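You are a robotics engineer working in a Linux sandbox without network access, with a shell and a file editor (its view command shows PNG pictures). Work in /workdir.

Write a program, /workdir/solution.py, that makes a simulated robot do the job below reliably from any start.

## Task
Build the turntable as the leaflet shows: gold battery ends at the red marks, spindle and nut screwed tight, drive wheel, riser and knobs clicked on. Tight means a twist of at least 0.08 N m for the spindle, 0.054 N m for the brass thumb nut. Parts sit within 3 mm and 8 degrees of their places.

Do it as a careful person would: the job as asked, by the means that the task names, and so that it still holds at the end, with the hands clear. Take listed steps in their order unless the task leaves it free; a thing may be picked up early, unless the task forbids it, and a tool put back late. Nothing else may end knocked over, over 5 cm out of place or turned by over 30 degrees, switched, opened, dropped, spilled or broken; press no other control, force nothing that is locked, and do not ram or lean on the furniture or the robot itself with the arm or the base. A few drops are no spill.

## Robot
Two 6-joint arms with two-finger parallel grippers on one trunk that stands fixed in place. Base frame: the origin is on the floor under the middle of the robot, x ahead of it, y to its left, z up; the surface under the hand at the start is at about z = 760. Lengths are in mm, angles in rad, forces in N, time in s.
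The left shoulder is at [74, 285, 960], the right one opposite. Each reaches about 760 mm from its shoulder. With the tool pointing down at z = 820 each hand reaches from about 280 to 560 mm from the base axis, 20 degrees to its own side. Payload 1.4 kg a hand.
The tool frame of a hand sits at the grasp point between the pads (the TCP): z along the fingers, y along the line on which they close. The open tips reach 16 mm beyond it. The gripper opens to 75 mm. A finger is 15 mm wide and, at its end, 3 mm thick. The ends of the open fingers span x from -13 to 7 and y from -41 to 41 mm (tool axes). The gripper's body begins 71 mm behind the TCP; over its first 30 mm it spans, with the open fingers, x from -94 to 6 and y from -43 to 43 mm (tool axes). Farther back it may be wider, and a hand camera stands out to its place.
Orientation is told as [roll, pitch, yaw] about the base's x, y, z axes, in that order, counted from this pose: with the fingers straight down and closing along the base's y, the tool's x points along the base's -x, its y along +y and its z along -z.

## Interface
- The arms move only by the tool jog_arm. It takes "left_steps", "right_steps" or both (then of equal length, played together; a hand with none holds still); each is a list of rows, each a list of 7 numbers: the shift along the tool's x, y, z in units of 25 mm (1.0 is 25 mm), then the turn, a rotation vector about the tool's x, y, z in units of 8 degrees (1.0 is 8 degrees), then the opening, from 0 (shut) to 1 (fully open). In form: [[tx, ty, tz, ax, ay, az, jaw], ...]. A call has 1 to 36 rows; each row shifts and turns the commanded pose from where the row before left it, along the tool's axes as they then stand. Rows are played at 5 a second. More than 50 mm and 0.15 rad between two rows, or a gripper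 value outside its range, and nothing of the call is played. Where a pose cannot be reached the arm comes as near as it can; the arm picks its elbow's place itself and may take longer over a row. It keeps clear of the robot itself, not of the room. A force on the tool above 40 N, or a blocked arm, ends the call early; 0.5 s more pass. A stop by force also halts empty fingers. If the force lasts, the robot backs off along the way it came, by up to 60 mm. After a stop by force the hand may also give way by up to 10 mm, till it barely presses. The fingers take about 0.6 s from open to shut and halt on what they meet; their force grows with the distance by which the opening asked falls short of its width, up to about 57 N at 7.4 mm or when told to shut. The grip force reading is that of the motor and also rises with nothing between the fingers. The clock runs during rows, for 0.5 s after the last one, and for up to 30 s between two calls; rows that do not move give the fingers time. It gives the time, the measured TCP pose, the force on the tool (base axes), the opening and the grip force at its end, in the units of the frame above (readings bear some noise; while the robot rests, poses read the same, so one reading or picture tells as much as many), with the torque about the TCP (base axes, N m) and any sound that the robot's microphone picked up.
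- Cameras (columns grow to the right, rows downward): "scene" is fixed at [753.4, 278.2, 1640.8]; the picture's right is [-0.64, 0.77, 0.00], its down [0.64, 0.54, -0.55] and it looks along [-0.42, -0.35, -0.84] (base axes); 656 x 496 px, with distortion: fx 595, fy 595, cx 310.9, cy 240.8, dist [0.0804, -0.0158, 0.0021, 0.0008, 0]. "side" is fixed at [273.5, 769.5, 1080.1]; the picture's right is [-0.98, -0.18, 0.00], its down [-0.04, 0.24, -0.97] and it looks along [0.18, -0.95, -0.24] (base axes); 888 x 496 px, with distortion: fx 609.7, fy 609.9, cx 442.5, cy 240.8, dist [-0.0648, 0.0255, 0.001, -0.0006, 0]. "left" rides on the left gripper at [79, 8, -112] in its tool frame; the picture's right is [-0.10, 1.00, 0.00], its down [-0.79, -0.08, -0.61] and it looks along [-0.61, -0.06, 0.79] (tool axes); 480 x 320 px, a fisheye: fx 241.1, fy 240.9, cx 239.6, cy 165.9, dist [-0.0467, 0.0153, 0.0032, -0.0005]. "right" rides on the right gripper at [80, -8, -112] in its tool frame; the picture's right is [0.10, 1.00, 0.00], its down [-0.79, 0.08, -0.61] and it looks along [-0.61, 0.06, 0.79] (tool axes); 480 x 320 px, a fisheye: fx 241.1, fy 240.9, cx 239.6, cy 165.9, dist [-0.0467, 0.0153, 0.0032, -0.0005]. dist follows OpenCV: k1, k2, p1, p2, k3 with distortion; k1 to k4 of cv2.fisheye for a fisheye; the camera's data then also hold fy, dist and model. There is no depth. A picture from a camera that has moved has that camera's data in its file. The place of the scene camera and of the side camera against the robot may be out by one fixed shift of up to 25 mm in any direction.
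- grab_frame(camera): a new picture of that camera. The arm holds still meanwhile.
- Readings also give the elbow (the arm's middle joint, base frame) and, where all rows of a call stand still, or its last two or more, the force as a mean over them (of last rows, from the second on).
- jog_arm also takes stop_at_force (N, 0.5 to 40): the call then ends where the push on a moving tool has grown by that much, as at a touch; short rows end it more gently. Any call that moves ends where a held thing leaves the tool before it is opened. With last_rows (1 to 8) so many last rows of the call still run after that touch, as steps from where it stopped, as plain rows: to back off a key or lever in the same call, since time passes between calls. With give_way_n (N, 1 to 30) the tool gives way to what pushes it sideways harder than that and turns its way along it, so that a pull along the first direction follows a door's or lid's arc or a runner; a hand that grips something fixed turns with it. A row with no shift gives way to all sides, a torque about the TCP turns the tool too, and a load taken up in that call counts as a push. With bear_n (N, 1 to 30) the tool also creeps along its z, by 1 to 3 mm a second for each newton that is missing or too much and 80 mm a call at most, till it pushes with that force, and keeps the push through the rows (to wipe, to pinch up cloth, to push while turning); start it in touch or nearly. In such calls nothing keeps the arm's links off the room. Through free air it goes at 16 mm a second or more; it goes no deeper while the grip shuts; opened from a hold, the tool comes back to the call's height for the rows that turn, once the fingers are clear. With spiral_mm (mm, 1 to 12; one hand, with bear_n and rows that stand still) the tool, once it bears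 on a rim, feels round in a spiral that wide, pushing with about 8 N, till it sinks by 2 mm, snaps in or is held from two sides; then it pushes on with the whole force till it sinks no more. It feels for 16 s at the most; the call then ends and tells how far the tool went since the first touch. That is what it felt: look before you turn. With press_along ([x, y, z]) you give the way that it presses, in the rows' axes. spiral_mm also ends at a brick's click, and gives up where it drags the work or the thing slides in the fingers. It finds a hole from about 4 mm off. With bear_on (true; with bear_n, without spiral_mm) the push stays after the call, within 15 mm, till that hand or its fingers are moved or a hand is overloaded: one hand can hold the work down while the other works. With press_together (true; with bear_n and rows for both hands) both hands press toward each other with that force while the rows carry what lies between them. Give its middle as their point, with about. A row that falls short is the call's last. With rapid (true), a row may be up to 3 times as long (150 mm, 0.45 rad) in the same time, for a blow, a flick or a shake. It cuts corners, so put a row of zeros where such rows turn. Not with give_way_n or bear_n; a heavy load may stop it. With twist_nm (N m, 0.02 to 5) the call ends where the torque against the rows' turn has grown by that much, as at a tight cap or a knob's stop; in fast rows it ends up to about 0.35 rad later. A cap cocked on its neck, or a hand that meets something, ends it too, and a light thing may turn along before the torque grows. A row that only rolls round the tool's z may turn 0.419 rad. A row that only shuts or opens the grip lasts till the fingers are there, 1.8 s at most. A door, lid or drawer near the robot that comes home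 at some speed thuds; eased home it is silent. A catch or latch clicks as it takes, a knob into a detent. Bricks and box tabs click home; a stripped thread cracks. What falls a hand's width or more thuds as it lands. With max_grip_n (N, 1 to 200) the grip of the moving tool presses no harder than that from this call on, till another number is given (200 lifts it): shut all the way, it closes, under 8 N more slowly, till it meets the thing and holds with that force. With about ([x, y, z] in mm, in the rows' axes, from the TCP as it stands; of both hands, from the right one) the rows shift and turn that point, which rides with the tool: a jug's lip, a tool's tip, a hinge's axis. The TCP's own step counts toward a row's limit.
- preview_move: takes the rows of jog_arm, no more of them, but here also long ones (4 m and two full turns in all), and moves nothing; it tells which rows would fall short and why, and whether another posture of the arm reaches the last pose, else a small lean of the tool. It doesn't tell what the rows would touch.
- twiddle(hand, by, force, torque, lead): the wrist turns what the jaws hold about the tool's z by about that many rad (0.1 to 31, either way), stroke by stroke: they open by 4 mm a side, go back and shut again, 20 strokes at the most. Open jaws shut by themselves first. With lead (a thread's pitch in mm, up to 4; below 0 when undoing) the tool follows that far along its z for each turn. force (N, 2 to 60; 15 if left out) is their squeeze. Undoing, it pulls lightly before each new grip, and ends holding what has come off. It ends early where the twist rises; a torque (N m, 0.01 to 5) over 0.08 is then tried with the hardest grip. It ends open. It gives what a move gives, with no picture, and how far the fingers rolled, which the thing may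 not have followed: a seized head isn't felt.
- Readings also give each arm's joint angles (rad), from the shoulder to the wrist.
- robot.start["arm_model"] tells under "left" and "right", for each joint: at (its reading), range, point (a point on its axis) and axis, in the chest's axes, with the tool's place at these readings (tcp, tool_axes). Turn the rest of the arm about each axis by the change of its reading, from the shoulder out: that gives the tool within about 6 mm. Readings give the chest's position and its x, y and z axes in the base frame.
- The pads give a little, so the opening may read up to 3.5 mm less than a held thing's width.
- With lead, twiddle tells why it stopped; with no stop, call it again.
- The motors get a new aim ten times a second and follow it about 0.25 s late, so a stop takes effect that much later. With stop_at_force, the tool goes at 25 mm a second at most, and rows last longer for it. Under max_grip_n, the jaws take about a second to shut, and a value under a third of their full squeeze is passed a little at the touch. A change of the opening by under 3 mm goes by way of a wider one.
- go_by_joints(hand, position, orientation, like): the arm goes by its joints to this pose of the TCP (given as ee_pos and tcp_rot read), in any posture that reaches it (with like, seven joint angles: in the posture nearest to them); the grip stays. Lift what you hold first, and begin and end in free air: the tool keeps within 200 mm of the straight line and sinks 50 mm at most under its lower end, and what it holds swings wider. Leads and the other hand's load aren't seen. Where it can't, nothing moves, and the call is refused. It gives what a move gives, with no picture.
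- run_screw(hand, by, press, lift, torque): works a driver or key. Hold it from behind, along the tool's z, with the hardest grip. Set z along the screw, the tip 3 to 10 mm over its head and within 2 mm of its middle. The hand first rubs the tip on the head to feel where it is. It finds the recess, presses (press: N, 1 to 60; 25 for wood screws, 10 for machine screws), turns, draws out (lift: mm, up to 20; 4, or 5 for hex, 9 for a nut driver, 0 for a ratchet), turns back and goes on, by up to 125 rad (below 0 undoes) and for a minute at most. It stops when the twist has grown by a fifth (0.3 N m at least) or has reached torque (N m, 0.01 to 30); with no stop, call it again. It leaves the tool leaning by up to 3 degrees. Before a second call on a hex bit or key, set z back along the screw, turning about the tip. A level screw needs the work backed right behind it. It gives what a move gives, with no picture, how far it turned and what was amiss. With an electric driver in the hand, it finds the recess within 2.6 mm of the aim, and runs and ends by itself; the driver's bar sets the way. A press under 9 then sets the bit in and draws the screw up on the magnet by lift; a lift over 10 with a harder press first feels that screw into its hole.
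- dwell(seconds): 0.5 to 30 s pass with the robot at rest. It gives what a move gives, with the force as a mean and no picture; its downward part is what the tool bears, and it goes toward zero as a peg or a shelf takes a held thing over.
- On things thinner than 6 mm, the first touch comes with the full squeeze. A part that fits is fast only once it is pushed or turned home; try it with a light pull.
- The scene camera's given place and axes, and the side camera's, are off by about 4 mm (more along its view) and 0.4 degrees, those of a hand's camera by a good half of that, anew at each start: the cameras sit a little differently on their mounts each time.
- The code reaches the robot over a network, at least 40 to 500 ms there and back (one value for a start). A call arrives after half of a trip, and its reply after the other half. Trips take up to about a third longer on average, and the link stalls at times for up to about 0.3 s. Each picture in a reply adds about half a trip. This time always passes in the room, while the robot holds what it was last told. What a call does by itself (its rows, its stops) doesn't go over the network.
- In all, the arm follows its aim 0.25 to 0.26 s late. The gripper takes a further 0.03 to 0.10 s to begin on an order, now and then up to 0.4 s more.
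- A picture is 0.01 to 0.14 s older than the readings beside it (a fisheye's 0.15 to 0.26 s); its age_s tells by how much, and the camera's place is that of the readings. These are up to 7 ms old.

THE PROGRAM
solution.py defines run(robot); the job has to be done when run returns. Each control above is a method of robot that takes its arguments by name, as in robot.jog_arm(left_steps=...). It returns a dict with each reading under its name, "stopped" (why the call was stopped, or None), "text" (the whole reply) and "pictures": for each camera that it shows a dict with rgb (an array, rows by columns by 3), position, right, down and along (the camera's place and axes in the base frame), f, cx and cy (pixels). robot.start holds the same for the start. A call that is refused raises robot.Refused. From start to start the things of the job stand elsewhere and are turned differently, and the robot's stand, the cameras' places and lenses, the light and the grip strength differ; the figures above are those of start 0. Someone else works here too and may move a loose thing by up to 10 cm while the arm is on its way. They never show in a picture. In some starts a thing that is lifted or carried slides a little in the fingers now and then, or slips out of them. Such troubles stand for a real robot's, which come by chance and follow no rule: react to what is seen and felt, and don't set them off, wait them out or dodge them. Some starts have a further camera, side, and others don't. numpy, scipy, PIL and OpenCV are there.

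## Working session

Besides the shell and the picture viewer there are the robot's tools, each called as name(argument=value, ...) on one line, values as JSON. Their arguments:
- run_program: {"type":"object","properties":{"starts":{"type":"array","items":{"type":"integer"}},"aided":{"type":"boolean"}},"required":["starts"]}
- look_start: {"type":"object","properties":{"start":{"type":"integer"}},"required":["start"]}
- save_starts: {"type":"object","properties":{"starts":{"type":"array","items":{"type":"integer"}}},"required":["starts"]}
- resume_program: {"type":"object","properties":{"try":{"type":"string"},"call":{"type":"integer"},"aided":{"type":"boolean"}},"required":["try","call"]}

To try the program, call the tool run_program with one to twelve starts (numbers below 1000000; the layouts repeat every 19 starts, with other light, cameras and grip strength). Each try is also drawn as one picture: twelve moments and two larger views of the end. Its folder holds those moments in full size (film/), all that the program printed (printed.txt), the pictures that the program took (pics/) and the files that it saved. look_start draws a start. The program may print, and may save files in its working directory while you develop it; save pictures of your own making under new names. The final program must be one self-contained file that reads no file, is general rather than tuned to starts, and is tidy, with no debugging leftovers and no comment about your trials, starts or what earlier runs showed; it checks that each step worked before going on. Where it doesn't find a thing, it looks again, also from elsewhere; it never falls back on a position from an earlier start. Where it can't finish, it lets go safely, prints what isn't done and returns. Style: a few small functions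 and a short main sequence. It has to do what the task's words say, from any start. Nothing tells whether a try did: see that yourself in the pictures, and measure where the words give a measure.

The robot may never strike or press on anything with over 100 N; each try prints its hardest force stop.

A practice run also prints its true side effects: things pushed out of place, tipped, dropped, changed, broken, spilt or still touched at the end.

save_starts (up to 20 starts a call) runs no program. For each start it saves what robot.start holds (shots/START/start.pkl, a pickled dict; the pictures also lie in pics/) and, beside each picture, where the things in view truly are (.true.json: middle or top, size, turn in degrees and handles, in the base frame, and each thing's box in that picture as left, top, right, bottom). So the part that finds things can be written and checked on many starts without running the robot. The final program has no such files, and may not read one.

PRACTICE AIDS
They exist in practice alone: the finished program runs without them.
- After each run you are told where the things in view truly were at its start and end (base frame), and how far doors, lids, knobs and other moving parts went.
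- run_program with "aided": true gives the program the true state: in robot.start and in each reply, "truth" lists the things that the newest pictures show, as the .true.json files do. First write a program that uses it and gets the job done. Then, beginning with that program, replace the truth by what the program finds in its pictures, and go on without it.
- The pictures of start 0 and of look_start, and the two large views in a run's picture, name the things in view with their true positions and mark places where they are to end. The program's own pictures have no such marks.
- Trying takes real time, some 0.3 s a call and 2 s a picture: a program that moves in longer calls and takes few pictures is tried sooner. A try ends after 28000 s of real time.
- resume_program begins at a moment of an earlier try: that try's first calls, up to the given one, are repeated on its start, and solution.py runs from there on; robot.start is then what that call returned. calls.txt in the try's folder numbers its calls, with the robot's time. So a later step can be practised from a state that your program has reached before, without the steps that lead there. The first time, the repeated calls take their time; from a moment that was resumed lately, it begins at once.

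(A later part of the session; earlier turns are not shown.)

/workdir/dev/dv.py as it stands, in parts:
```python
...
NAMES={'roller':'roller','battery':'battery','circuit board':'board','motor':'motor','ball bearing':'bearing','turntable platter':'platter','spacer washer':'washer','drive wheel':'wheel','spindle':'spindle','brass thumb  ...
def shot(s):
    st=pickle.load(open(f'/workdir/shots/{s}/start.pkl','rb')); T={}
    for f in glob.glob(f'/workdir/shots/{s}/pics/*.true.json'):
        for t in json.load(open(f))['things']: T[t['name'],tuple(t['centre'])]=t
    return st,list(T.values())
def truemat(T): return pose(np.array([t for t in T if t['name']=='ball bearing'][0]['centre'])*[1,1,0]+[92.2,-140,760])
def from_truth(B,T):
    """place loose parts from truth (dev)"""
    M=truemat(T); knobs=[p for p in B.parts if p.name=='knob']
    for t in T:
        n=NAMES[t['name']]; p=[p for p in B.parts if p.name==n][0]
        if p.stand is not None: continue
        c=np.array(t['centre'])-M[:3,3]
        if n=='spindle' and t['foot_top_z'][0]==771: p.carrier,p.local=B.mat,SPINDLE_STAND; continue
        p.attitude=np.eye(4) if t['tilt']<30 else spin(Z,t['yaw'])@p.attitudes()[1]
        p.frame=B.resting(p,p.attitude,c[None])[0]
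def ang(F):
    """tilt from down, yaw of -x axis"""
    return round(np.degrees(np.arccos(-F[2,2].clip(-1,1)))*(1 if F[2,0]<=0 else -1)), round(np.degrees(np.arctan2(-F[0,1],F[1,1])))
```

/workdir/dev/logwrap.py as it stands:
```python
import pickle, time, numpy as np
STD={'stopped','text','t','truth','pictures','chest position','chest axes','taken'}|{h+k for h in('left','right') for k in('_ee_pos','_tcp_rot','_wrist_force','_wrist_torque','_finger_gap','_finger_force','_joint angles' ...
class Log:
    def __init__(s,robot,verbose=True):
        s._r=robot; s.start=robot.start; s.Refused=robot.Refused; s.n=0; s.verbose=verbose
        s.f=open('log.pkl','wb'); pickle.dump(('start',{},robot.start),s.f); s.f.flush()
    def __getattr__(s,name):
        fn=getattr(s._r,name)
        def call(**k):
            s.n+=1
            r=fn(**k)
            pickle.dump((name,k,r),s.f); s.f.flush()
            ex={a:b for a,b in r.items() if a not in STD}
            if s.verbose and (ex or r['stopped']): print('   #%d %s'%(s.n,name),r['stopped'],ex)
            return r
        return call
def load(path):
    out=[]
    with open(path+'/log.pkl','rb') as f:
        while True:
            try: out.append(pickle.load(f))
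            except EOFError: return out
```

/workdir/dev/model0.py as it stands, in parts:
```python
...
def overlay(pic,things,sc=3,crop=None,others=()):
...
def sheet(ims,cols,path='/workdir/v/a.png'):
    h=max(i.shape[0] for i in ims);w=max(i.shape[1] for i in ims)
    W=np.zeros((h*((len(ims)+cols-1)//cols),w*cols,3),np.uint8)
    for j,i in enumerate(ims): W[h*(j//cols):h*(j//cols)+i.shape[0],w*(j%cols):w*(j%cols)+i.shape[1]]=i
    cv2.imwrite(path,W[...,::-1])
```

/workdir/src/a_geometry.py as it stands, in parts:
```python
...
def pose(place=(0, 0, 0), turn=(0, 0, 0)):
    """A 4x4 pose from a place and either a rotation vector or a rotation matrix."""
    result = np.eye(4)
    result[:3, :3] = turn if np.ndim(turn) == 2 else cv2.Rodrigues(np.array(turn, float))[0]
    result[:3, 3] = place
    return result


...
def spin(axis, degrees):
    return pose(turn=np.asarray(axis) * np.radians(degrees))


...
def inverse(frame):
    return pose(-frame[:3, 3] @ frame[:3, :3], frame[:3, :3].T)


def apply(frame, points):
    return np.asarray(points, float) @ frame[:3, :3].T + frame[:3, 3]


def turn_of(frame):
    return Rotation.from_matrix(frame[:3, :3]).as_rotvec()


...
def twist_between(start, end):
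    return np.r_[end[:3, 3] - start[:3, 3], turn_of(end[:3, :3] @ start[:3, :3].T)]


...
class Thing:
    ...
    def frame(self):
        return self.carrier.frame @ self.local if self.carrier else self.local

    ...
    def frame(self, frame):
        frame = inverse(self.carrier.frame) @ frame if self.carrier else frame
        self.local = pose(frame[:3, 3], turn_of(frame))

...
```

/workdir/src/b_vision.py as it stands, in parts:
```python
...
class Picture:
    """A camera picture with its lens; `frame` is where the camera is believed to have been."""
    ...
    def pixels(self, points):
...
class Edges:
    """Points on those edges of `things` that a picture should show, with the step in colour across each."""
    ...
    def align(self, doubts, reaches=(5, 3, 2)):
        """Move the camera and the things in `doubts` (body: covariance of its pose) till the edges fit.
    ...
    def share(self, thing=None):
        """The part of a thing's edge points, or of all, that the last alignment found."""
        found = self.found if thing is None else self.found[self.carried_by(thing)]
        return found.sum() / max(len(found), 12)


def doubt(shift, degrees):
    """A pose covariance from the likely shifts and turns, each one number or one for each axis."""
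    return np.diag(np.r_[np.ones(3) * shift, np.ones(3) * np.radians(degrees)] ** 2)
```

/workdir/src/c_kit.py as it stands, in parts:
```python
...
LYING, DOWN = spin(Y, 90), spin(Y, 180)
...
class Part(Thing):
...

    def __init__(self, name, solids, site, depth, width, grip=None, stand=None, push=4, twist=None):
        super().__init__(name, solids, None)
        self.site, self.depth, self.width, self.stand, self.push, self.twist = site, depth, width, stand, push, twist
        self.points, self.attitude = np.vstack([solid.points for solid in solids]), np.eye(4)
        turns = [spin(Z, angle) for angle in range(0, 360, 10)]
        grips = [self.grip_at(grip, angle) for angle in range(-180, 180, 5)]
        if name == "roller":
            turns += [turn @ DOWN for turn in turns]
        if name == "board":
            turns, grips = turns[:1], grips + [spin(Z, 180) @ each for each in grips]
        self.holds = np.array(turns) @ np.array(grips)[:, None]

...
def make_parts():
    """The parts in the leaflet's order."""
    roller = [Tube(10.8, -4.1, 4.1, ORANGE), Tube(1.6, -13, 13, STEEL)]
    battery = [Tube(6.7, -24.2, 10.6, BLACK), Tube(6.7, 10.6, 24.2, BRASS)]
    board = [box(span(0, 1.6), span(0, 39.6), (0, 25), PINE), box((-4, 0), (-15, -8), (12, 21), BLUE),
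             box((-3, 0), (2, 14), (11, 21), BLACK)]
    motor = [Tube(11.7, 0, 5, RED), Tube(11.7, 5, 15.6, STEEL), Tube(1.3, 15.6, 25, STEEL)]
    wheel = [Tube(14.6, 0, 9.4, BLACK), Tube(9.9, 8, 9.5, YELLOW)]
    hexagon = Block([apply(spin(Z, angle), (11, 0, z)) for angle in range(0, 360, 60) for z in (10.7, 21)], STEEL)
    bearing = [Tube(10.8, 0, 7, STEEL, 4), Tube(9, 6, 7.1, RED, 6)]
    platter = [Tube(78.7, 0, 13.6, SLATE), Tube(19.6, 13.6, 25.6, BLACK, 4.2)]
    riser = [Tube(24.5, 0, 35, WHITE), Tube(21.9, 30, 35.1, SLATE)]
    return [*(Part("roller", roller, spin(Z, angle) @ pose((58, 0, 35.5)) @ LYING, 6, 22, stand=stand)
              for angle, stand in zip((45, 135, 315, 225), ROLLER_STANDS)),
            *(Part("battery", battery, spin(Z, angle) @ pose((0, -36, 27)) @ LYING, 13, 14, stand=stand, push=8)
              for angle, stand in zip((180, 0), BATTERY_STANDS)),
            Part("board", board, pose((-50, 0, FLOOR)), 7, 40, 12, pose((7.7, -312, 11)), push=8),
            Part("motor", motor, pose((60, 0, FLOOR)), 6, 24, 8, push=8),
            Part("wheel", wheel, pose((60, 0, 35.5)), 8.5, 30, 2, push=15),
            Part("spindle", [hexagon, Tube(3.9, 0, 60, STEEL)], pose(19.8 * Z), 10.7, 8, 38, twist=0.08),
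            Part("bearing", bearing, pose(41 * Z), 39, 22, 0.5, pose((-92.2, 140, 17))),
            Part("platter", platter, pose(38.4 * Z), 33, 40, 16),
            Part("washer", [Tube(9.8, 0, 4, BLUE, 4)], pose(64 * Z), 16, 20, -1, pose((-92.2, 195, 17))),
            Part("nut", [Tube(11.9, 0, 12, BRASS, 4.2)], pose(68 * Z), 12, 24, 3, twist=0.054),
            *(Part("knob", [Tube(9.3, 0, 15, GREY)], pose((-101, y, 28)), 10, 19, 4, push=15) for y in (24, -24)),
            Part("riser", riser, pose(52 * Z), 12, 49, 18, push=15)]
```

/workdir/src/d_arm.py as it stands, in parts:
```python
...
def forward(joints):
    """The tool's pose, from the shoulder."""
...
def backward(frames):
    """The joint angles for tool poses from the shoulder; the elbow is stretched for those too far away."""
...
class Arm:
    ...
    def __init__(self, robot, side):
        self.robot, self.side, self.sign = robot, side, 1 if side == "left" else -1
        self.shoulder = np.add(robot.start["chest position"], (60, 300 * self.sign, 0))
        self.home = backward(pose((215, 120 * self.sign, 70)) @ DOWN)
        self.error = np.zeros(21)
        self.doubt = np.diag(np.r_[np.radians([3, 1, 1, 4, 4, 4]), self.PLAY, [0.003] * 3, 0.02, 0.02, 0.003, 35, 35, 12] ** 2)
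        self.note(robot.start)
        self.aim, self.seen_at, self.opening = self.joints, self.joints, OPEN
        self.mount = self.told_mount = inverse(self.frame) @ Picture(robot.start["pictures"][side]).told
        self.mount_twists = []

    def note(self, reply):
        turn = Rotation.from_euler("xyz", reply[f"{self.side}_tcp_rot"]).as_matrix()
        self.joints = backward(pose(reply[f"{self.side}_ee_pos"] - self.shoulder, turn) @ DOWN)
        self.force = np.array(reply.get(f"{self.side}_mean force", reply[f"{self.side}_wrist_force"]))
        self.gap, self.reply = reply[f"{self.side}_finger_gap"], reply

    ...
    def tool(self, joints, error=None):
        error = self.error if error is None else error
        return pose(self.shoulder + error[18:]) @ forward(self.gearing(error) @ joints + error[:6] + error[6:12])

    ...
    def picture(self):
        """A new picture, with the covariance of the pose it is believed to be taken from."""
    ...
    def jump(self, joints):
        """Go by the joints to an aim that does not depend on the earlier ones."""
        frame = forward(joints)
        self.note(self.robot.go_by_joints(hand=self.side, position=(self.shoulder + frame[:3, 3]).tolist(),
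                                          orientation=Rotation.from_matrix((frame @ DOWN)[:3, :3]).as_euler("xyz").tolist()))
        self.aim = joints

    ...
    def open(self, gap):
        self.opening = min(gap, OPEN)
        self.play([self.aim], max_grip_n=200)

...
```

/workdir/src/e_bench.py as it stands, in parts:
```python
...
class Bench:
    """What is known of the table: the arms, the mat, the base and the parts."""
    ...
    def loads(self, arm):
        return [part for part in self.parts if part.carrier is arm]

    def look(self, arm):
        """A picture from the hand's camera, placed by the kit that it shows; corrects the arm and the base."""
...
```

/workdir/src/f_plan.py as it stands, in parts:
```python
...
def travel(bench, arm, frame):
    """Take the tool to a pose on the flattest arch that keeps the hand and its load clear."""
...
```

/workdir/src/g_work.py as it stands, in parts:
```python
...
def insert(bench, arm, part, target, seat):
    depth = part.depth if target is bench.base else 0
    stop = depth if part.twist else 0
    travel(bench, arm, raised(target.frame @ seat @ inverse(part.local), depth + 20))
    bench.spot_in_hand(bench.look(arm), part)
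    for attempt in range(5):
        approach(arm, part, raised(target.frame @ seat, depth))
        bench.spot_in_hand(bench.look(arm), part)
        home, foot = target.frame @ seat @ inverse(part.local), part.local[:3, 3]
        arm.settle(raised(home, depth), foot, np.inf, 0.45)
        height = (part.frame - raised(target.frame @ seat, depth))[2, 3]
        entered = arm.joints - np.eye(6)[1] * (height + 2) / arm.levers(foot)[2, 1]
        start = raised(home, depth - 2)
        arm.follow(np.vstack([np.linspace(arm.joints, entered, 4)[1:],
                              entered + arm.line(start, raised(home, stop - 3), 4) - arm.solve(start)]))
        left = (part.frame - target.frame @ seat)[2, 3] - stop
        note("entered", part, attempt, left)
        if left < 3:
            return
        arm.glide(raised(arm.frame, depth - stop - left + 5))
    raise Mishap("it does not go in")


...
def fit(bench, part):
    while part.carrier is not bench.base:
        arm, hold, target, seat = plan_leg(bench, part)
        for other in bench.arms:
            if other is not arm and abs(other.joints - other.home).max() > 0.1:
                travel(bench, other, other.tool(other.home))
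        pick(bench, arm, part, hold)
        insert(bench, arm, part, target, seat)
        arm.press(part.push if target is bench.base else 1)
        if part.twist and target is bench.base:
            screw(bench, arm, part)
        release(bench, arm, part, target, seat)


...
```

```bash
cd /workdir && df -h . | tail -1 && sed -i 's/pose(64 \* Z), 16, 20, -1,/pose(64.2 * Z), 16, 20, 0.5,/' src/c_kit.py && cat > dev/harness.py <<'E'
"""dev only: logging hooks, state snapshots"""
import os
for k in('OMP_NUM_THREADS','OPENBLAS_NUM_THREADS'): os.environ[k]='1'
from dv import *
import logwrap,traceback
import g_work,f_plan,e_bench,d_arm
from g_work import *
cv2.setNumThreads(1)
class H: robot=None; bench=None; out=None; states=None
def say(*a):
    t=' '.join(x.name if isinstance(x,Thing) else '%.2f'%x if isinstance(x,(float,np.floating)) else np.array2string(x,precision=1,suppress_small=True,separator=',').replace(' ','') if isinstance(x,np.ndarray) else str(x) for x in a)
    print('#%d'%getattr(H.robot,'n',0),t,file=H.out,flush=True)
g_work.note=say
ARM=('error','doubt','aim','seen_at','opening','mount','told_mount','mount_twists','joints','gap','force')
def dump(B):
    car=[None,B.mat,B.base,*B.arms]
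    return dict(arms=[{k:getattr(a,k) for k in ARM} for a in B.arms],
      things=[(t.local,car.index(t.carrier),getattr(t,'attitude',None)) for t in(B.mat,B.base,B.room,*B.parts)])
def restore(B,S):
    car=[None,B.mat,B.base,*B.arms]
    for a,d in zip(B.arms,S['arms']): a.__dict__.update(pickle.loads(pickle.dumps(d)))
    for t,(l,c,at) in zip((B.mat,B.base,B.room,*B.parts),S['things']): t.local,t.carrier,t.attitude=l,car[c],at
def snap(tag,part=None):
    if H.states: pickle.dump((H.robot.n,tag,part and H.bench.parts.index(part),dump(H.bench)),H.states); H.states.flush()
def states(run):
    out=[]
    with open(rundir(run)+'/states.pkl','rb') as f:
        while True:
            try: out.append(pickle.load(f))
            except EOFError: return out
def rundir(run): return run if os.path.isdir(run) else glob.glob('/workdir/runs/*'+run)[0]
def deg(t): return t*[1,1,1,57.3,57.3,57.3]
class Log(logwrap.Log):
    def __getattr__(s,name):
        fn=getattr(s._r,name)
        def call(**k):
            s.n+=1; r=fn(**k); s.t=r.get('t',getattr(s,'t',0)) if 't' in r else s.__dict__.get('t',0)
            slim=dict(r)
            if 'pictures' in r: slim['pictures']={c:{**p,'rgb':cv2.imencode('.png',np.asarray(p['rgb']))[1]} for c,p in r['pictures'].items()}
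            pickle.dump((name,k,slim),s.f); s.f.flush()
            if r.get('truth'): s.truth=r['truth']
            ex={a:b for a,b in r.items() if a not in logwrap.STD}
            if ex or r.get('stopped'): say('  !',name,r.get('stopped'),ex)
            return r
        return call
def unpack(r): return {**r,'pictures':{c:{**p,'rgb':cv2.imdecode(p['rgb'],1)} for c,p in r['pictures'].items()}}
def hook(owner,name,after=None,before=None):
    fn=getattr(owner,name)
    def w(*a,**k):
        x=before(*a) if before else None
        try: r=fn(*a,**k)
        except Mishap as m:
            if not hasattr(m,'said'): m.said=1; say('  MISHAP in',name,m)
            raise
        if after: after(x,r,*a)
        return r
    setattr(owner,name,w)
    for m in(g_work,f_plan):
        if getattr(m,name,None) is fn: setattr(m,name,w)
def _init(x,r,B,*a): H.bench=B
hook(Bench,'__init__',_init)
def _al(x,r,e,*a): H.edges=e
hook(Edges,'align',_al)
def _base(B): F=inverse(B.mat.frame)@B.base.frame; return np.r_[F[:2,3]-(16.6,0),np.degrees(turn_of(F)[2])]
hook(Bench,'look',lambda x,r,B,a:say('  look',a.side[0],H.edges.share(),len(H.edges.owner),deg(twist_between(x[1],a.frame)),'base',_base(B)),lambda B,a:(snap('look'+a.side[0]),a.frame))
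hook(Bench,'spot',lambda x,r,B,p,t:say('  spot',r,len(H.edges.owner),deg(twist_between(x[1],t.frame))),lambda B,p,t:(snap('spot',t),t.frame))
def _free(B,p,t):
    snap('inhand',t); f=t.frame
    for re in((6,3),(3,2)): e=Edges(p,[t],B.things(),1); e.align({t:doubt(2,3)},re)
    d=deg(twist_between(f,t.frame)); t.frame=f; return f,d
hook(Bench,'spot_in_hand',lambda x,r,B,p,t:say('  inhand',r,len(H.edges.owner),deg(twist_between(x[0],t.frame)),'free',x[1]),_free)
hook(Arm,'settle',lambda x,r,a,f,p,*_:say('  settle',H.robot.n-x,apply(a.frame,p)-apply(f,p)),lambda *a:H.robot.n)
hook(Arm,'shut',lambda x,r,a,f:say('  shut',a.gap,a.reply[a.side+'_finger_force'],deg(twist_between(x,a.frame))),lambda a,f:a.frame)
hook(Arm,'press',lambda x,r,a,f:say('  press',f,deg(twist_between(x,a.frame))),lambda a,f:a.frame)
hook(f_plan,'plan_leg',lambda x,r,B,p:say('PLAN',p,B.parts.index(p),r[0].side,ang(p.frame@r[1]),r[2],ang(r[2].frame@r[3]@r[1]),'t=%.0f'%H.robot.t),lambda B,p:snap('plan',p))
def _truth(x,r,B,arm,p,*a):
    T=[t for t in H.robot.__dict__.get('truth',[]) if NAMES.get(t['name'])==p.name]
    if T and hasattr(H,'M'):
        c=apply(H.M@inverse(B.mat.frame)@p.frame,(p.points[:,2].min()+p.points[:,2].max())/2*Z); t=min(T,key=lambda t:np.linalg.norm(t['centre']-c))
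        say('  TRUTH',np.array(t['centre'])-c,t['yaw'],t['tilt'],t['foot_top_z'])
hook(g_work,'release',_truth)
def begin(robot):
    H.robot=Log(robot); H.robot.t=0; H.out=open('notes.txt','w'); H.states=open('states.pkl','wb'); return H.robot
E
cat > solution.py <<'E'
import sys; sys.path.insert(0,'/workdir/dev')
from harness import *
def run(robot):
    robot=begin(robot); T=shot(int(os.getcwd().split('start')[1])%19)[1]; H.M=truemat(T)
    B=Bench(robot,H.M); from_truth(B,T)
    for a in B.arms: a.jump(a.home)
    for a in B.arms:
        for y in(300,200,100):
            travel(B,a,pose((min(H.M[0,3]-60,380),np.clip(H.M[1,3]*a.sign+y,20,600)*a.sign,930))@spin(Z,-a.sign*20)@DOWN); B.look(a)
        travel(B,a,a.tool(a.home))
    for p in B.parts[:9]:
        try: fit(B,p)
        except Mishap as m: print(p.name,m); break
E
```

```text
/dev/vda        252G  1.9G   80G   3% /
```

run_program(starts=[0,12], aided=true)

```text
start 0: the program ran to its end; ended at 439 s after 322 calls; force stops 0; side effects: turn circuit is still touched; picture: runs/008_start0/film.png
truly, at the start (base frame, mm): roller middle [532.0, -142.0, 783.0], turned -90.0 degrees; roller middle [532.0, -198.0, 783.0], turned -90.0 degrees; roller middle [532.0, -254.0, 783.0], turned -90.0 degrees; roller middle [532.0, -310.0, 783.0], turned -90.0 degrees; battery middle [378.0, -141.0, 779.0], turned -90.0 degrees; battery middle [378.0, -193.0, 779.0], turned -90.0 degrees; circuit board middle [456.0, -312.0, 784.0], turned -90.0 degrees; motor middle [492.0, -431.0, 772.0], turned -37.0 degrees; ball bearing middle [358.0, 140.0, 780.0], turned -90.0 degrees; turntable platter middle [480.0, 210.0, 782.0], turned -90.0 degrees; spacer washer middle [358.0, 195.0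, 779.0], turned -90.0 degrees; drive wheel middle [458.0, -197.0, 774.0], turned -90.0 degrees; spindle middle [411.0, -262.0, 799.0], turned -171.0 degrees; brass thumb nut middle [317.0, 164.0, 766.0], turned -115.0 degrees; display riser middle [334.0, 288.0, 786.0], turned 95.0 degrees; control knob middle [378.0, -250.0, 776.0], turned -90.0 degrees
truly, at the end (base frame, mm): roller middle [508.0, 41.0, 797.0], turned -45.0 degrees; roller middle [426.0, 42.0, 797.0], turned -135.0 degrees; roller middle [508.0, -41.0, 797.0], turned -134.0 degrees; roller middle [427.0, -41.0, 797.0], turned -46.0 degrees; battery middle [467.0, 36.0, 786.0], turned 90.0 degrees; battery middle [467.0, -36.0, 786.0], turned -90.0 degrees; circuit board middle [421.0, 1.0, 800.0], turned -82.0 degrees; motor middle [492.0, -431.0, 772.0], turned -37.0 degrees; ball bearing middle [358.0, 140.0, 780.0], turned -90.0 degrees; turntable platter middle [480.0, 210.0, 782.0], turned -90.0 degrees; spacer washer middle [358.0, 195.0, 779.0], turned -90.0 degrees; drive wheel middle [458.0, -197.0, 774.0], turned -90.0 degrees; spindle middle [411.0, -262.0, 799.0], turned -171.0 degrees; brass thumb nut middle [317.0, 164.0, 766.0], turned -115.0 degrees; display riser middle [334.0, 288.0, 786.0], turned 95.0 degrees; control knob middle [378.0, -250.0, 776.0], turned -90.0 degrees
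board it does not go in

start 12: the program ran to its end; ended at 181 s after 151 calls; force stops 0; side effects: turn roller is still touched; picture: runs/008_start12/film.png
truly, at the start (base frame, mm): roller middle [432.0, 8.0, 783.0], turned -90.0 degrees; roller middle [432.0, -48.0, 783.0], turned -90.0 degrees; roller middle [432.0, -104.0, 783.0], turned -90.0 degrees; roller middle [432.0, -160.0, 783.0], turned -90.0 degrees; battery middle [278.0, 9.0, 779.0], turned -90.0 degrees; battery middle [278.0, -43.0, 779.0], turned -90.0 degrees; circuit board middle [356.0, -162.0, 784.0], turned -90.0 degrees; motor middle [193.0, 136.0, 772.0], turned -86.0 degrees; ball bearing middle [258.0, 290.0, 780.0], turned -90.0 degrees; turntable platter middle [380.0, 360.0, 782.0], turned -90.0 degrees; spacer washer middle [258.0, 345.0, 779.0], turned -90.0 degrees; drive wheel middle [380.0, -59.0, 774.0], turned -59.0 degrees; spindle middle [327.0, -129.0, 799.0], turned -14.0 degrees; brass thumb nut middle [185.0, 442.0, 766.0], turned 69.0 degrees; display riser middle [327.0, 550.0, 777.0], turned 29.0 degrees; control knob middle [184.0, -80.0, 767.0], turned -48.0 degrees
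truly, at the end (base frame, mm): roller middle [408.0, 190.0, 797.0], turned -45.0 degrees; roller middle [326.0, 191.0, 797.0], turned -135.0 degrees; roller middle [408.0, 109.0, 797.0], turned -135.0 degrees; roller middle [432.0, -160.0, 783.0], turned -90.0 degrees; battery middle [278.0, 9.0, 779.0], turned -90.0 degrees; battery middle [278.0, -43.0, 779.0], turned -90.0 degrees; circuit board middle [356.0, -162.0, 784.0], turned -90.0 degrees; motor middle [193.0, 136.0, 772.0], turned -86.0 degrees; ball bearing middle [258.0, 290.0, 780.0], turned -90.0 degrees; turntable platter middle [380.0, 360.0, 782.0], turned -90.0 degrees; spacer washer middle [258.0, 345.0, 779.0], turned -90.0 degrees; drive wheel middle [395.0, 18.0, 774.0], turned -58.0 degrees; spindle middle [327.0, -129.0, 799.0], turned -14.0 degrees; brass thumb nut middle [185.0, 442.0, 766.0], turned 69.0 degrees; display riser middle [327.0, 550.0, 777.0], turned 29.0 degrees; control knob middle [184.0, -80.0, 767.0], turned -48.0 degrees
roller the kit is not where the picture should show it
```

```bash
cd /workdir
sed -n '1,42p' runs/008_start0/notes.txt; echo ...; grep -n "PLAN batt" runs/008_start0/notes.txt; sed -n '/PLAN batt/,$p' runs/008_start0/notes.txt | grep -v look| head -70; tail -18 runs/008_start12/notes.txt
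```

```text
#4   look l 0.86 1251 [1.7,2.2,1.9,2.6,0.1,-3.6] base [0.3,-1.2,0.1]
#6   look l 0.78 1465 [2.2,0.6,-0.6,0.6,-0.1,-0.1] base [0.2,-0.6,0.]
#8   look l 0.79 1681 [-0.7,0.9,-1.1,0.2,-0.1,0.] base [-0.,-0.3,0.]
#11   look r 0.75 1492 [-0.7,0.5,1.,0.4,0.8,-0.6] base [-0.4,0.5,0.1]
#13   look r 0.74 1609 [0.6,-0.8,0.2,-0.2,0.1,0.1] base [-0.1,0.2,-0.1]
#15   look r 0.74 1800 [0.1,-0.,-0.9,-0.2,0.4,-0.1] base [-0.1,0.1,-0.2]
#16 PLAN roller 0 right (20, 0) base (22, 45) t=31
#18   look r 0.71 1238 [-0.2,2.8,-0.5,0.5,0.1,0.5] base [-0.3,-0.1,0.]
#18   spot 0.87 98 [-0.1,-0.5,0.,-0.,0.,0.1]
#28   settle 9 [0.5,0.6,-0.1]
#29   shut 20.80 22.50 [0.,0.1,0.3,-0.,0.,0.]
#30   look r 0.69 1127 [-0.2,-0.1,-1.,0.,-0.,0.1] base [-0.4,-0.4,0.2]
#30   spot 0.48 50 [0.7,0.5,0.,-0.,-0.,-0.3]
#33   look r 0.85 1356 [-3.1,-2.9,0.7,-0.3,-0.2,-0.7] base [-0.5,0.1,-0.2]
#33   inhand 0.47 64 [-0.2,0.2,0.7,-2.9,3.1,0.] free [-0.4,0.1,0.9,-3.,2.9,0.9]
#36   settle 2 [-0.2,-0.7,-0.8]
#37   look r 0.85 1334 [-1.5,1.,-1.2,-0.1,0.2,0.3] base [-0.4,0.1,-0.1]
#37   inhand 0.34 47 [-0.1,-0.,-0.,6.1,-6.2,1.6] free [-0.4,-0.2,-0.,5.7,-5.6,-0.5]
#51   settle 14 [-0.,0.,3.]
#52 entered roller 0 0.98
#54   press 4 [0.7,-0.8,0.6,0.,-0.2,-0.]
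#57   look r 0.83 1394 [0.7,-1.1,-0.1,0.1,-0.1,-0.2] base [-0.5,0.1,-0.2]
#57   spot 0.85 93 [1.2,0.6,0.,-0.,0.,0.5]
#57   TRUTH [-0.7,-0.6,1.5] -45.00 90 [783.0, 810.0]
#57 PLAN roller 1 right (10, 0) base (14, -45) t=82
#59   look r 0.69 1163 [1.3,2.9,1.9,0.4,-0.1,0.2] base [0.1,0.3,-0.1]
#59   spot 0.71 96 [-0.1,-0.5,0.,-0.,0.,0.7]
#62   settle 2 [-0.8,-0.5,-0.6]
#63   shut 20.80 21.90 [-0.1,0.5,-0.2,0.3,0.1,0.1]
#64   look r 0.66 1107 [0.5,-0.1,0.3,-0.,0.2,-0.2] base [0.5,0.3,-0.3]
#64   spot 0.41 46 [0.1,0.2,0.,0.,-0.,-0.]
#67   look r 0.79 1526 [0.3,-1.2,-2.2,-0.2,-0.2,0.] base [0.,-0.,-0.1]
#67   inhand 0.65 60 [-0.4,-0.4,-0.3,1.,1.,-0.7] free [1.7,-1.4,-2.7,2.4,2.4,-1.3]
#82   settle 14 [-0.7,-0.9,2.2]
#83   look r 0.80 1539 [1.9,-1.,2.9,0.1,-0.2,-0.2] base [0.2,0.1,-0.1]
#83   inhand 0.74 58 [0.,0.,0.1,-1.7,-1.9,-2.7] free [0.8,-0.4,-0.8,-1.2,-1.2,-3.1]
#97   settle 14 [-0.9,-0.,-5.3]
#98 entered roller 0 1.68
#100   press 4 [0.4,-0.5,0.7,-0.1,-0.1,0.]
#103   look r 0.80 1615 [-1.,0.5,-3.1,-0.1,0.3,0.1] base [0.1,-0.,-0.]
#103   spot 0.75 84 [0.3,0.,0.,0.,-0.,0.4]
#103   TRUTH [-0.3,1.,1.5] -134.00 90 [783.0, 811.0]
...
79:#167 PLAN battery 4 right (0, 0) mat (0, 90) t=224
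97:#190 PLAN battery 4 left (10, -90) base (10, 0) t=257
115:#216 PLAN battery 5 right (10, 0) base (10, 0) t=302
#167 PLAN battery 4 right (0, 0) mat (0, 90) t=224
#169   spot 0.77 155 [-0.1,-0.,0.,0.,0.,0.4]
#172   settle 2 [0.3,-0.2,-0.9]
#173   shut 13.20 24.80 [0.5,0.5,-0.1,0.3,0.,0.1]
#174   spot 0.84 74 [0.1,0.1,0.,-0.,0.,-0.5]
#177   inhand 0.96 73 [-0.5,0.,-0.1,-1.,-0.,-0.] free [-0.5,0.7,-1.4,0.6,0.,-0.4]
#178   settle 0 [-0.5,-1.8,-0.6]
#179   inhand 0.81 73 [0.1,-0.,0.1,1.1,0.,-0.1] free [-0.2,1.9,-3.2,5.6,-0.,-1.]
#184   settle 5 [0.2,0.6,1.4]
#185 entered battery 0 0.05
#187   press 1 [0.1,-0.1,0.8,-0.1,-0.,-0.1]
#190   spot 0.78 156 [0.1,0.9,0.,-0.,0.,0.3]
#190   TRUTH [0.7,2.1,0.3] 0.00 90 [768.0, 784.0]
#190 PLAN battery 4 left (10, -90) base (10, 0) t=257
#193   spot 0.83 157 [0.1,0.7,0.,0.,0.,0.4]
#196   settle 2 [-0.2,0.,-0.5]
#197   shut 13.20 24.80 [0.4,-0.2,0.2,0.,-0.1,0.]
#198   spot 0.79 63 [0.,0.3,0.,-0.,-0.,-0.8]
#201   inhand 0.88 68 [-0.,0.1,-0.3,-0.,-0.1,0.5] free [-1.6,0.2,1.6,-0.1,1.5,0.5]
#202   settle 0 [-1.1,0.7,1.3]
#203   inhand 0.88 65 [0.,0.,0.2,0.,0.2,-0.2] free [-1.3,0.1,1.6,0.,1.3,-0.2]
#210   settle 7 [-0.6,0.7,-2.4]
#211 entered battery 0 -0.62
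#213   press 8 [-0.4,-0.9,-0.7,-0.1,-0.1,-0.2]
#216   spot 0.78 119 [-0.9,0.2,0.,-0.,0.,-0.5]
#216   TRUTH [0.9,-0.6,-1.] 90.00 90 [778.0, 794.0]
#216 PLAN battery 5 right (10, 0) base (10, 0) t=302
#219   spot 0.79 157 [-0.1,0.2,0.,-0.,-0.,0.3]
#224   settle 4 [0.4,-0.6,-0.4]
#225   shut 13.20 25.20 [1.,0.6,0.6,0.1,-0.2,0.1]
#226   spot 0.79 72 [0.4,0.,0.,-0.,-0.,-0.8]
#229   inhand 0.99 70 [0.,0.2,0.1,0.,0.5,0.] free [-0.4,0.2,0.6,0.,1.1,0.2]
#230   settle 0 [-1.9,-0.7,-1.3]
#231   inhand 0.99 70 [0.,-0.,-0.,0.,-0.,-0.2] free [0.1,-0.,-0.1,0.,-0.2,-0.2]
#243   settle 12 [-0.8,-0.4,-2.3]
#244 entered battery 0 -1.29
#246   press 8 [-0.4,0.8,0.1,0.1,0.,0.1]
#249   spot 0.88 114 [-1.9,-0.4,0.,0.,-0.,-0.1]
#249   TRUTH [1.9,0.3,-1.] -90.00 90 [778.0, 794.0]
#249 PLAN board 6 right (5, 0) base (5, 0) t=350
#251   spot 0.75 126 [-0.3,0.6,0.,0.,0.,-0.5]
#258   settle 6 [-0.2,0.8,0.9]
#259   shut 38.90 21.70 [2.5,-0.6,1.1,-0.1,-0.6,0.1]
#260   spot 0.64 75 [0.2,1.9,0.,-0.,0.,0.4]
#263   inhand 0.73 136 [-0.2,-1.5,-0.1,-3.7,0.8,-2.8] free [-0.,-1.5,-0.4,-6.2,1.1,-4.8]
#264   settle 0 [-0.6,-0.9,-0.7]
#265   inhand 0.42 130 [-0.6,1.,-0.3,-0.9,1.9,-1.5] free [-2.7,-0.5,2.6,-3.5,0.8,-3.7]
#279   settle 14 [0.2,0.,3.]
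#280 entered board 0 7.79
#282   settle 0 [0.4,-0.5,-1.1]
#283   inhand 0.45 132 [0.1,-1.3,-0.2,-2.9,0.,-2.4] free [-0.9,-1.7,1.4,-3.8,-1.,-3.3]
#297   settle 14 [1.,0.5,2.6]
#298 entered board 1 7.88
#300   settle 0 [-1.1,0.4,-0.4]
#301   inhand 0.48 134 [-0.4,-0.1,-0.1,-0.9,1.3,-1.2] free [-1.3,-0.7,1.4,-1.6,0.1,-1.8]
#303   settle 2 [0.9,0.3,3.2]
#304 entered board 2 8.52
#306   settle 0 [0.2,-0.4,-0.1]
#307   inhand 0.48 134 [-0.3,-0.1,-0.1,-0.4,0.9,0.1] free [-1.2,-0.5,1.8,-0.1,-1.4,0.1]
#307   settle 0 [1.4,0.6,3.8]
#308 entered board 3 8.51
#310   settle 0 [-1.3,0.8,-0.5]
#311   inhand 0.44 135 [-0.1,0.1,0.1,0.6,0.2,0.2] free [-1.4,-0.9,3.,-0.3,-3.3,-0.8]
#320   settle 9 [1.3,0.8,3.3]
#321 entered board 4 3.44
#129   spot 0.82 44 [0.3,0.5,0.,-0.,0.,-0.]
#132   look r 0.80 1405 [-2.6,-1.3,-1.4,-0.2,-0.5,0.3] base [-0.4,0.5,0.2]
#132   inhand 0.75 69 [0.1,0.1,-0.,0.3,0.3,-0.2] free [3.,-1.1,-4.5,-0.8,-0.9,-0.1]
#135   settle 2 [0.9,0.2,1.]
#136   look r 0.81 1369 [-0.9,0.3,-0.1,0.,0.,0.1] base [-0.1,0.3,0.1]
#136   inhand 0.76 49 [-0.2,-0.2,-0.1,-0.2,-0.2,-0.3] free [0.7,-0.6,-1.5,-0.4,-0.4,-0.8]
#137   settle 1 [0.9,0.7,3.2]
#138 entered roller 0 0.73
#140   press 4 [-0.5,0.6,0.5,0.2,-0.1,0.1]
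#143   look r 0.81 1457 [0.9,-0.8,-1.,-0.1,-0.,-0.2] base [0.,0.3,0.1]
#143   spot 0.84 88 [0.6,-0.,0.,-0.,-0.,-0.1]
#143   TRUTH [-0.4,-0.3,1.5] -135.00 90 [782.0, 812.0]
#143 PLAN roller 3 right (10, 0) base (10, 45) t=170
#145   look r 0.55 854 [-0.8,3.2,1.4,0.6,-0.1,0.2] base [0.,0.3,0.1]
#145   spot 0.90 98 [-0.3,-0.1,0.,-0.,-0.,0.5]
#149   settle 3 [0.3,0.2,0.6]
#150   shut 20.70 21.70 [-0.2,-0.1,-0.7,0.2,0.1,-0.1]
#151   MISHAP in look the kit is not where the picture should show it
```

```bash
cd /workdir && cat >> dev/harness.py <<'E'
def track(run):
    """per call: (n, name, side, aim, joints, reply, kwargs)"""
    L=load(rundir(run)); out=[]
    class R: start=L[0][2]
    A={s:Arm(R,s) for s in('left','right')}; cmd={s:forward(a.joints) for s,a in A.items()}
    for n,(name,k,r) in enumerate(L):
        if name=='go_by_joints':
            s=k['hand']; cmd[s]=pose(k['position']-A[s].shoulder,Rotation.from_euler('xyz',k['orientation']).as_matrix())@DOWN; A[s].note(r); q=A[s].joints
        elif name=='jog_arm':
            s='left' if 'left_steps' in k else 'right'
            for row in k[s+'_steps']: cmd[s]=cmd[s]@pose(np.array(row[:3])*25,np.radians(row[3:6])*8)
            A[s].note(r); q=A[s].joints
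        elif name=='grab_frame' and k['camera'] in A:
            s=k['camera']; q=backward(pose(-A[s].shoulder)@Picture(unpack(r)['pictures'][s]).told@inverse(A[s].told_mount))
        else: out.append((n,name,None,None,None,r,k)); continue
        out.append((n,name,s,backward(cmd[s]),q,r,k))
    return out
def show(run,a,b):
    T=track(run)
    for i in range(a,b+1):
        n,name,s,aim,q,r,k=T[i]
        if s: print(n,name[:4],'%.2f'%r.get('t',0),'aim-q',np.degrees(aim-q),'dq',np.degrees(q-T[i-1][4]),np.round(r.get(s+'_mean force',r.get(s+'_wrist_force',0)),1),r.get(s+'_wrist_torque',''))
E
cd dev; python3 -c "
from harness import *
show('008_start0',35,52); show('008_start0',69,86)
T=track('008_start0'); print(T[37][5].keys(), T[37][5].get('taken'),T[37][5].get('text'))
D=np.degrees([T[i][4]-T[i-1][4] for i in range(2,len(T)) if T[i][1]=='grab_frame']); print(D.std(0),abs(D).max(0))
"
```

```text
35 jog_ 57.70 aim-q [-0.13  0.92 -0.16  0.1   0.38  0.41] dq [-0.04 -0.01  0.91 -1.11  0.22  0.02] [0.3 0.  0.1] [-0.08, 0.01, -0.02]
36 jog_ 58.80 aim-q [-0.19 -0.82 -0.1   0.09  0.45  0.37] dq [ 0.06 -0.09 -0.06  0.01 -0.07  0.04] [ 0.3  0.3 -0.1] [0.06, 0.0, -0.02]
37 grab 0.00 aim-q [-0.21 -0.9   0.07 -0.15  0.36  0.31] dq [ 0.02  0.08 -0.17  0.23  0.09  0.06] 0 
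38 jog_ 60.50 aim-q [-0.08 -0.83  0.01 -0.66 -0.43  0.2 ] dq [-0.13 -0.07  0.06 -0.16 -0.47  0.1 ] [ 1.2  1.6 -0.7] [-0.02, 0.02, 0.0]
39 jog_ 61.60 aim-q [-0.15 -0.86 -0.02 -0.65  0.47  0.22] dq [ 0.07  0.02  0.02 -0.02  0.16 -0.02] [-0.7 -0.7 -0.8] [-0.03, 0.01, -0.02]
40 jog_ 62.60 aim-q [-0.14 -0.84 -0.06 -0.79  0.47  0.21] dq [-0.01 -0.02  0.04 -0.02  0.    0.01] [-0.7  0.  -0.7] [0.0, -0.04, -0.04]
41 jog_ 63.60 aim-q [-0.09 -0.87  0.33 -1.43  0.49  0.21] dq [-0.05  0.03 -0.39  0.47 -0.02  0.  ] [-0.4 -0.8 -0.8] [0.03, 0.0, -0.06]
42 jog_ 64.60 aim-q [-0.16 -0.95  0.51 -1.3   0.49  0.22] dq [ 0.07  0.08 -0.18  0.1  -0.   -0.01] [ 0.   0.3 -0.7] [-0.02, 0.02, 0.0]
43 jog_ 65.60 aim-q [-0.16 -0.95  0.5  -1.26  0.49  0.22] dq [ 0.    0.01  0.01 -0.02  0.    0.  ] [-0.6  0.  -0.8] [0.0, 0.01, -0.05]
44 jog_ 66.80 aim-q [-0.16 -0.95  0.51 -1.42  0.49  0.22] dq [ 0.   -0.01 -0.01  0.02  0.    0.  ] [-0.3 -0.1 -0.2] [-0.03, -0.05, -0.01]
45 jog_ 67.80 aim-q [-0.12 -0.94  0.47 -1.51  0.47  0.18] dq [-0.04 -0.01  0.04 -0.04  0.02  0.03] [-1.2 -1.6 -0.5] [0.02, -0.03, -0.01]
46 jog_ 68.80 aim-q [-0.09 -0.9   0.31 -1.56  0.4   0.16] dq [-0.03 -0.04  0.15 -0.11  0.07  0.02] [-1.6 -2.1 -1.2] [-0.01, 0.0, 0.03]
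47 jog_ 69.80 aim-q [-0.12 -0.79  0.13 -1.64  0.4   0.19] dq [ 0.03 -0.11  0.19 -0.19  0.   -0.03] [ 0.1  0.1 -0.6] [-0.03, -0.02, -0.07]
48 jog_ 70.80 aim-q [-0.17 -0.78  0.01 -1.65  0.47  0.24] dq [ 0.05 -0.01  0.12 -0.16 -0.07 -0.05] [-0.2 -0.1 -0.2] [-0.02, 0.04, -0.02]
49 jog_ 71.90 aim-q [-0.06 -0.75 -0.05 -1.71 -0.42  0.14] dq [-0.1  -0.03  0.06 -0.05 -0.07  0.1 ] [-0.3  0.2 -0.7] [0.01, 0.02, -0.01]
50 jog_ 72.90 aim-q [-0.06 -0.87  0.2  -2.09  0.38  0.14] dq [-0.01  0.12 -0.25  0.22  0.22  0.  ] [-1.5 -2.  -0.7] [-0.03, 0.0, 0.01]
51 jog_ 73.90 aim-q [-0.12 -0.85  0.17 -1.96  0.53  0.19] dq [ 0.07 -0.01  0.04 -0.04 -0.14 -0.06] [ 0.1  0.4 -0.9] [0.01, 0.02, -0.02]
52 jog_ 75.70 aim-q [-0.04  1.08  0.   -0.6  -0.04  0.01] dq [ 0.04  0.91 -0.01 -0.49  0.04 -0.01] [-2.1 -1.6  2.7] [-0.01, 0.01, 0.01]
69 jog_ 101.50 aim-q [ 0.33  1.23  1.35 -1.06  0.03  0.34] dq [ 0.08  0.04 -0.06  0.06 -0.11  0.05] [-0.3 -0.3  7. ] [-0.06, 0.01, 0.0]
70 jog_ 102.50 aim-q [ 0.33  1.52  1.33 -1.11  0.03  0.34] dq [ 0.    0.01  0.02 -0.04  0.    0.  ] [-0.3 -0.4  6.4] [-0.05, -0.02, -0.05]
71 jog_ 103.50 aim-q [ 0.35  1.81  1.24 -1.2  -0.09  0.34] dq [-0.02 -0.02  0.08 -0.06  0.12  0.  ] [-1.  -1.3  6.2] [-0.06, -0.03, -0.04]
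72 jog_ 104.70 aim-q [ 0.34  2.06  1.15 -1.34 -0.09  0.36] dq [ 0.02 -0.01  0.09 -0.08 -0.   -0.02] [-0.4 -0.7  7.1] [-0.05, -0.01, -0.02]
73 jog_ 105.70 aim-q [ 0.34  2.29  1.14 -1.54 -0.09  0.36] dq [ 0.    0.01  0.01 -0.02  0.    0.  ] [-2.7 -2.2  8.2] [-0.07, 0.02, -0.03]
74 jog_ 106.70 aim-q [ 0.31  2.54  1.16 -1.68 -0.08  0.39] dq [ 0.03  0.02 -0.02  0.   -0.01 -0.03] [-2.  -3.1  8. ] [-0.06, -0.03, -0.03]
75 jog_ 107.70 aim-q [ 0.26  2.83  1.08 -1.63  0.01  0.29] dq [ 0.05 -0.    0.08 -0.16 -0.09  0.1 ] [-2.6 -2.4  9. ] [-0.08, 0.02, -0.07]
76 jog_ 108.70 aim-q [ 0.32  3.01  1.18 -1.97 -0.11  0.26] dq [-0.06  0.06 -0.11  0.11  0.12  0.02] [-1.9 -2.4  9.3] [-0.09, -0.01, -0.06]
77 jog_ 109.70 aim-q [ 0.3   3.29  1.26 -2.01 -0.01  0.2 ] dq [ 0.01  0.05 -0.08  0.01 -0.1   0.07] [-2.  -3.8 10.8] [-0.08, -0.01, -0.05]
78 jog_ 110.70 aim-q [ 0.27  3.58  1.32 -2.1   0.    0.23] dq [ 0.04  0.03 -0.06  0.03 -0.01 -0.04] [-1.8 -2.1 10.2] [-0.09, -0.01, -0.03]
79 jog_ 111.70 aim-q [ 0.26  3.88  1.31 -2.13 -0.02  0.13] dq [ 0.01  0.01  0.02 -0.04  0.02  0.11] [-2.5 -2.8 10.9] [-0.08, -0.03, -0.01]
80 jog_ 112.80 aim-q [ 0.25  4.12  1.32 -2.27 -0.02  0.13] dq [ 0.01  0.03 -0.01 -0.02 -0.   -0.01] [-1.8 -3.3 12.5] [-0.08, -0.04, -0.03]
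81 jog_ 113.80 aim-q [ 0.2   4.5   1.14 -2.19 -0.04  0.05] dq [ 0.05 -0.1   0.18 -0.21  0.02  0.09] [-2.8 -2.3 14.5] [-0.12, 0.0, -0.03]
82 jog_ 114.90 aim-q [ 0.22  4.66  1.1  -2.44 -0.04  0.03] dq [-0.02  0.03  0.04 -0.07  0.    0.02] [-2.7 -2.7 14. ] [-0.1, -0.02, -0.04]
83 grab 0.00 aim-q [ 0.24  4.71  1.07 -2.39 -0.04 -0.09] dq [-0.02 -0.05  0.03 -0.05 -0.01  0.12] 0 
84 jog_ 116.60 aim-q [ 0.22  4.31  1.81 -1.58  0.81 -0.03] dq [ 0.02  0.4  -0.74  0.8   0.18 -0.06] [-3.9 -4.7 11.9] [-0.12, -0.09, -0.01]
85 jog_ 117.60 aim-q [ 0.24  4.39  1.66 -0.8   0.87 -0.17] dq [-0.01 -0.08  0.15 -0.2   0.09  0.14] [-1.4 -2.5 12.6] [-0.11, -0.06, -0.1]
86 jog_ 118.60 aim-q [ 0.24  4.39  1.66 -1.1   1.04 -0.17] dq [0. 0. 0. 0. 0. 0.] [-2.5 -4.1 12.7] [-0.09, -0.05, -0.02]
dict_keys(['stopped', 'text', 'taken', 'truth', 'pictures'])  taken
[0.05 0.09 0.17 0.1  0.06 0.05] [0.2  0.34 0.75 0.23 0.18 0.14]
```

```bash
cd /workdir && cat >> dev/harness.py <<'E'
class Replay:
    def __init__(s,run):
        s.L=load(rundir(run)); s.S=states(run); s.start=s.L[0][2]; s.n=0; H.robot=s; H.out=sys.stdout; s.B=Bench(s,np.eye(4))
    def grab_frame(s,camera): return unpack(s.L[s.n][2])
    def at(s,n):
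        """redo the look of call n; returns arm, picture"""
        st=[x for x in s.S if x[0]==n-1 and x[1].startswith('look')][-1]; restore(s.B,st[3]); s.n=n; a=s.B.arms[st[1][-1]=='r']
        try: return a,s.B.look(a)
        except Mishap: restore(s.B,st[3]); return a,a.picture()[0]
    def after(s,n): return [(x[1],s.B.parts[x[2]]) for x in s.S if x[0]==n and x[1] in('spot','inhand')]
def tag(im,t): im=np.ascontiguousarray(im); cv2.putText(im,str(t),(4,16),0,.55,(255,255,0),1); return im
E
cat > dev/ov.py <<'E'
"""ov.py run scale half cols n... : overlays (half=0: whole picture)"""
from harness import *
sc,half,cols=map(int,sys.argv[2:5]); ims=[]; R=Replay(sys.argv[1])
for n in sys.argv[5:]:
    if 'start' in n: R=Replay(n); continue
    raw=n.endswith('r'); n=int(n.rstrip('r')); a,p=R.at(n); B=R.B; c=apply(a.frame,PAD)
    for k,t in R.after(n):
        try: (B.spot if k=='spot' else B.spot_in_hand)(p,t)
        except Mishap: pass
        if t.local is not None: c=apply(t.frame,t.points.mean(0))
    u=np.clip(p.pixels(c).round().astype(int),half,(480-half,320-half))
    ims.append(tag(overlay(p,B.things()[:1] if raw else B.things()+B.loads(a),sc,(u[0]-half,u[1]-half,u[0]+half,u[1]+half) if half else None,B.things()),n))
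sheet(ims,cols)
E
cd dev; python3 ov.py 008_start0 5 50 3 30 33 37 67 260 263 265r 265 311 >/dev/null
```

```text
(no output)
```

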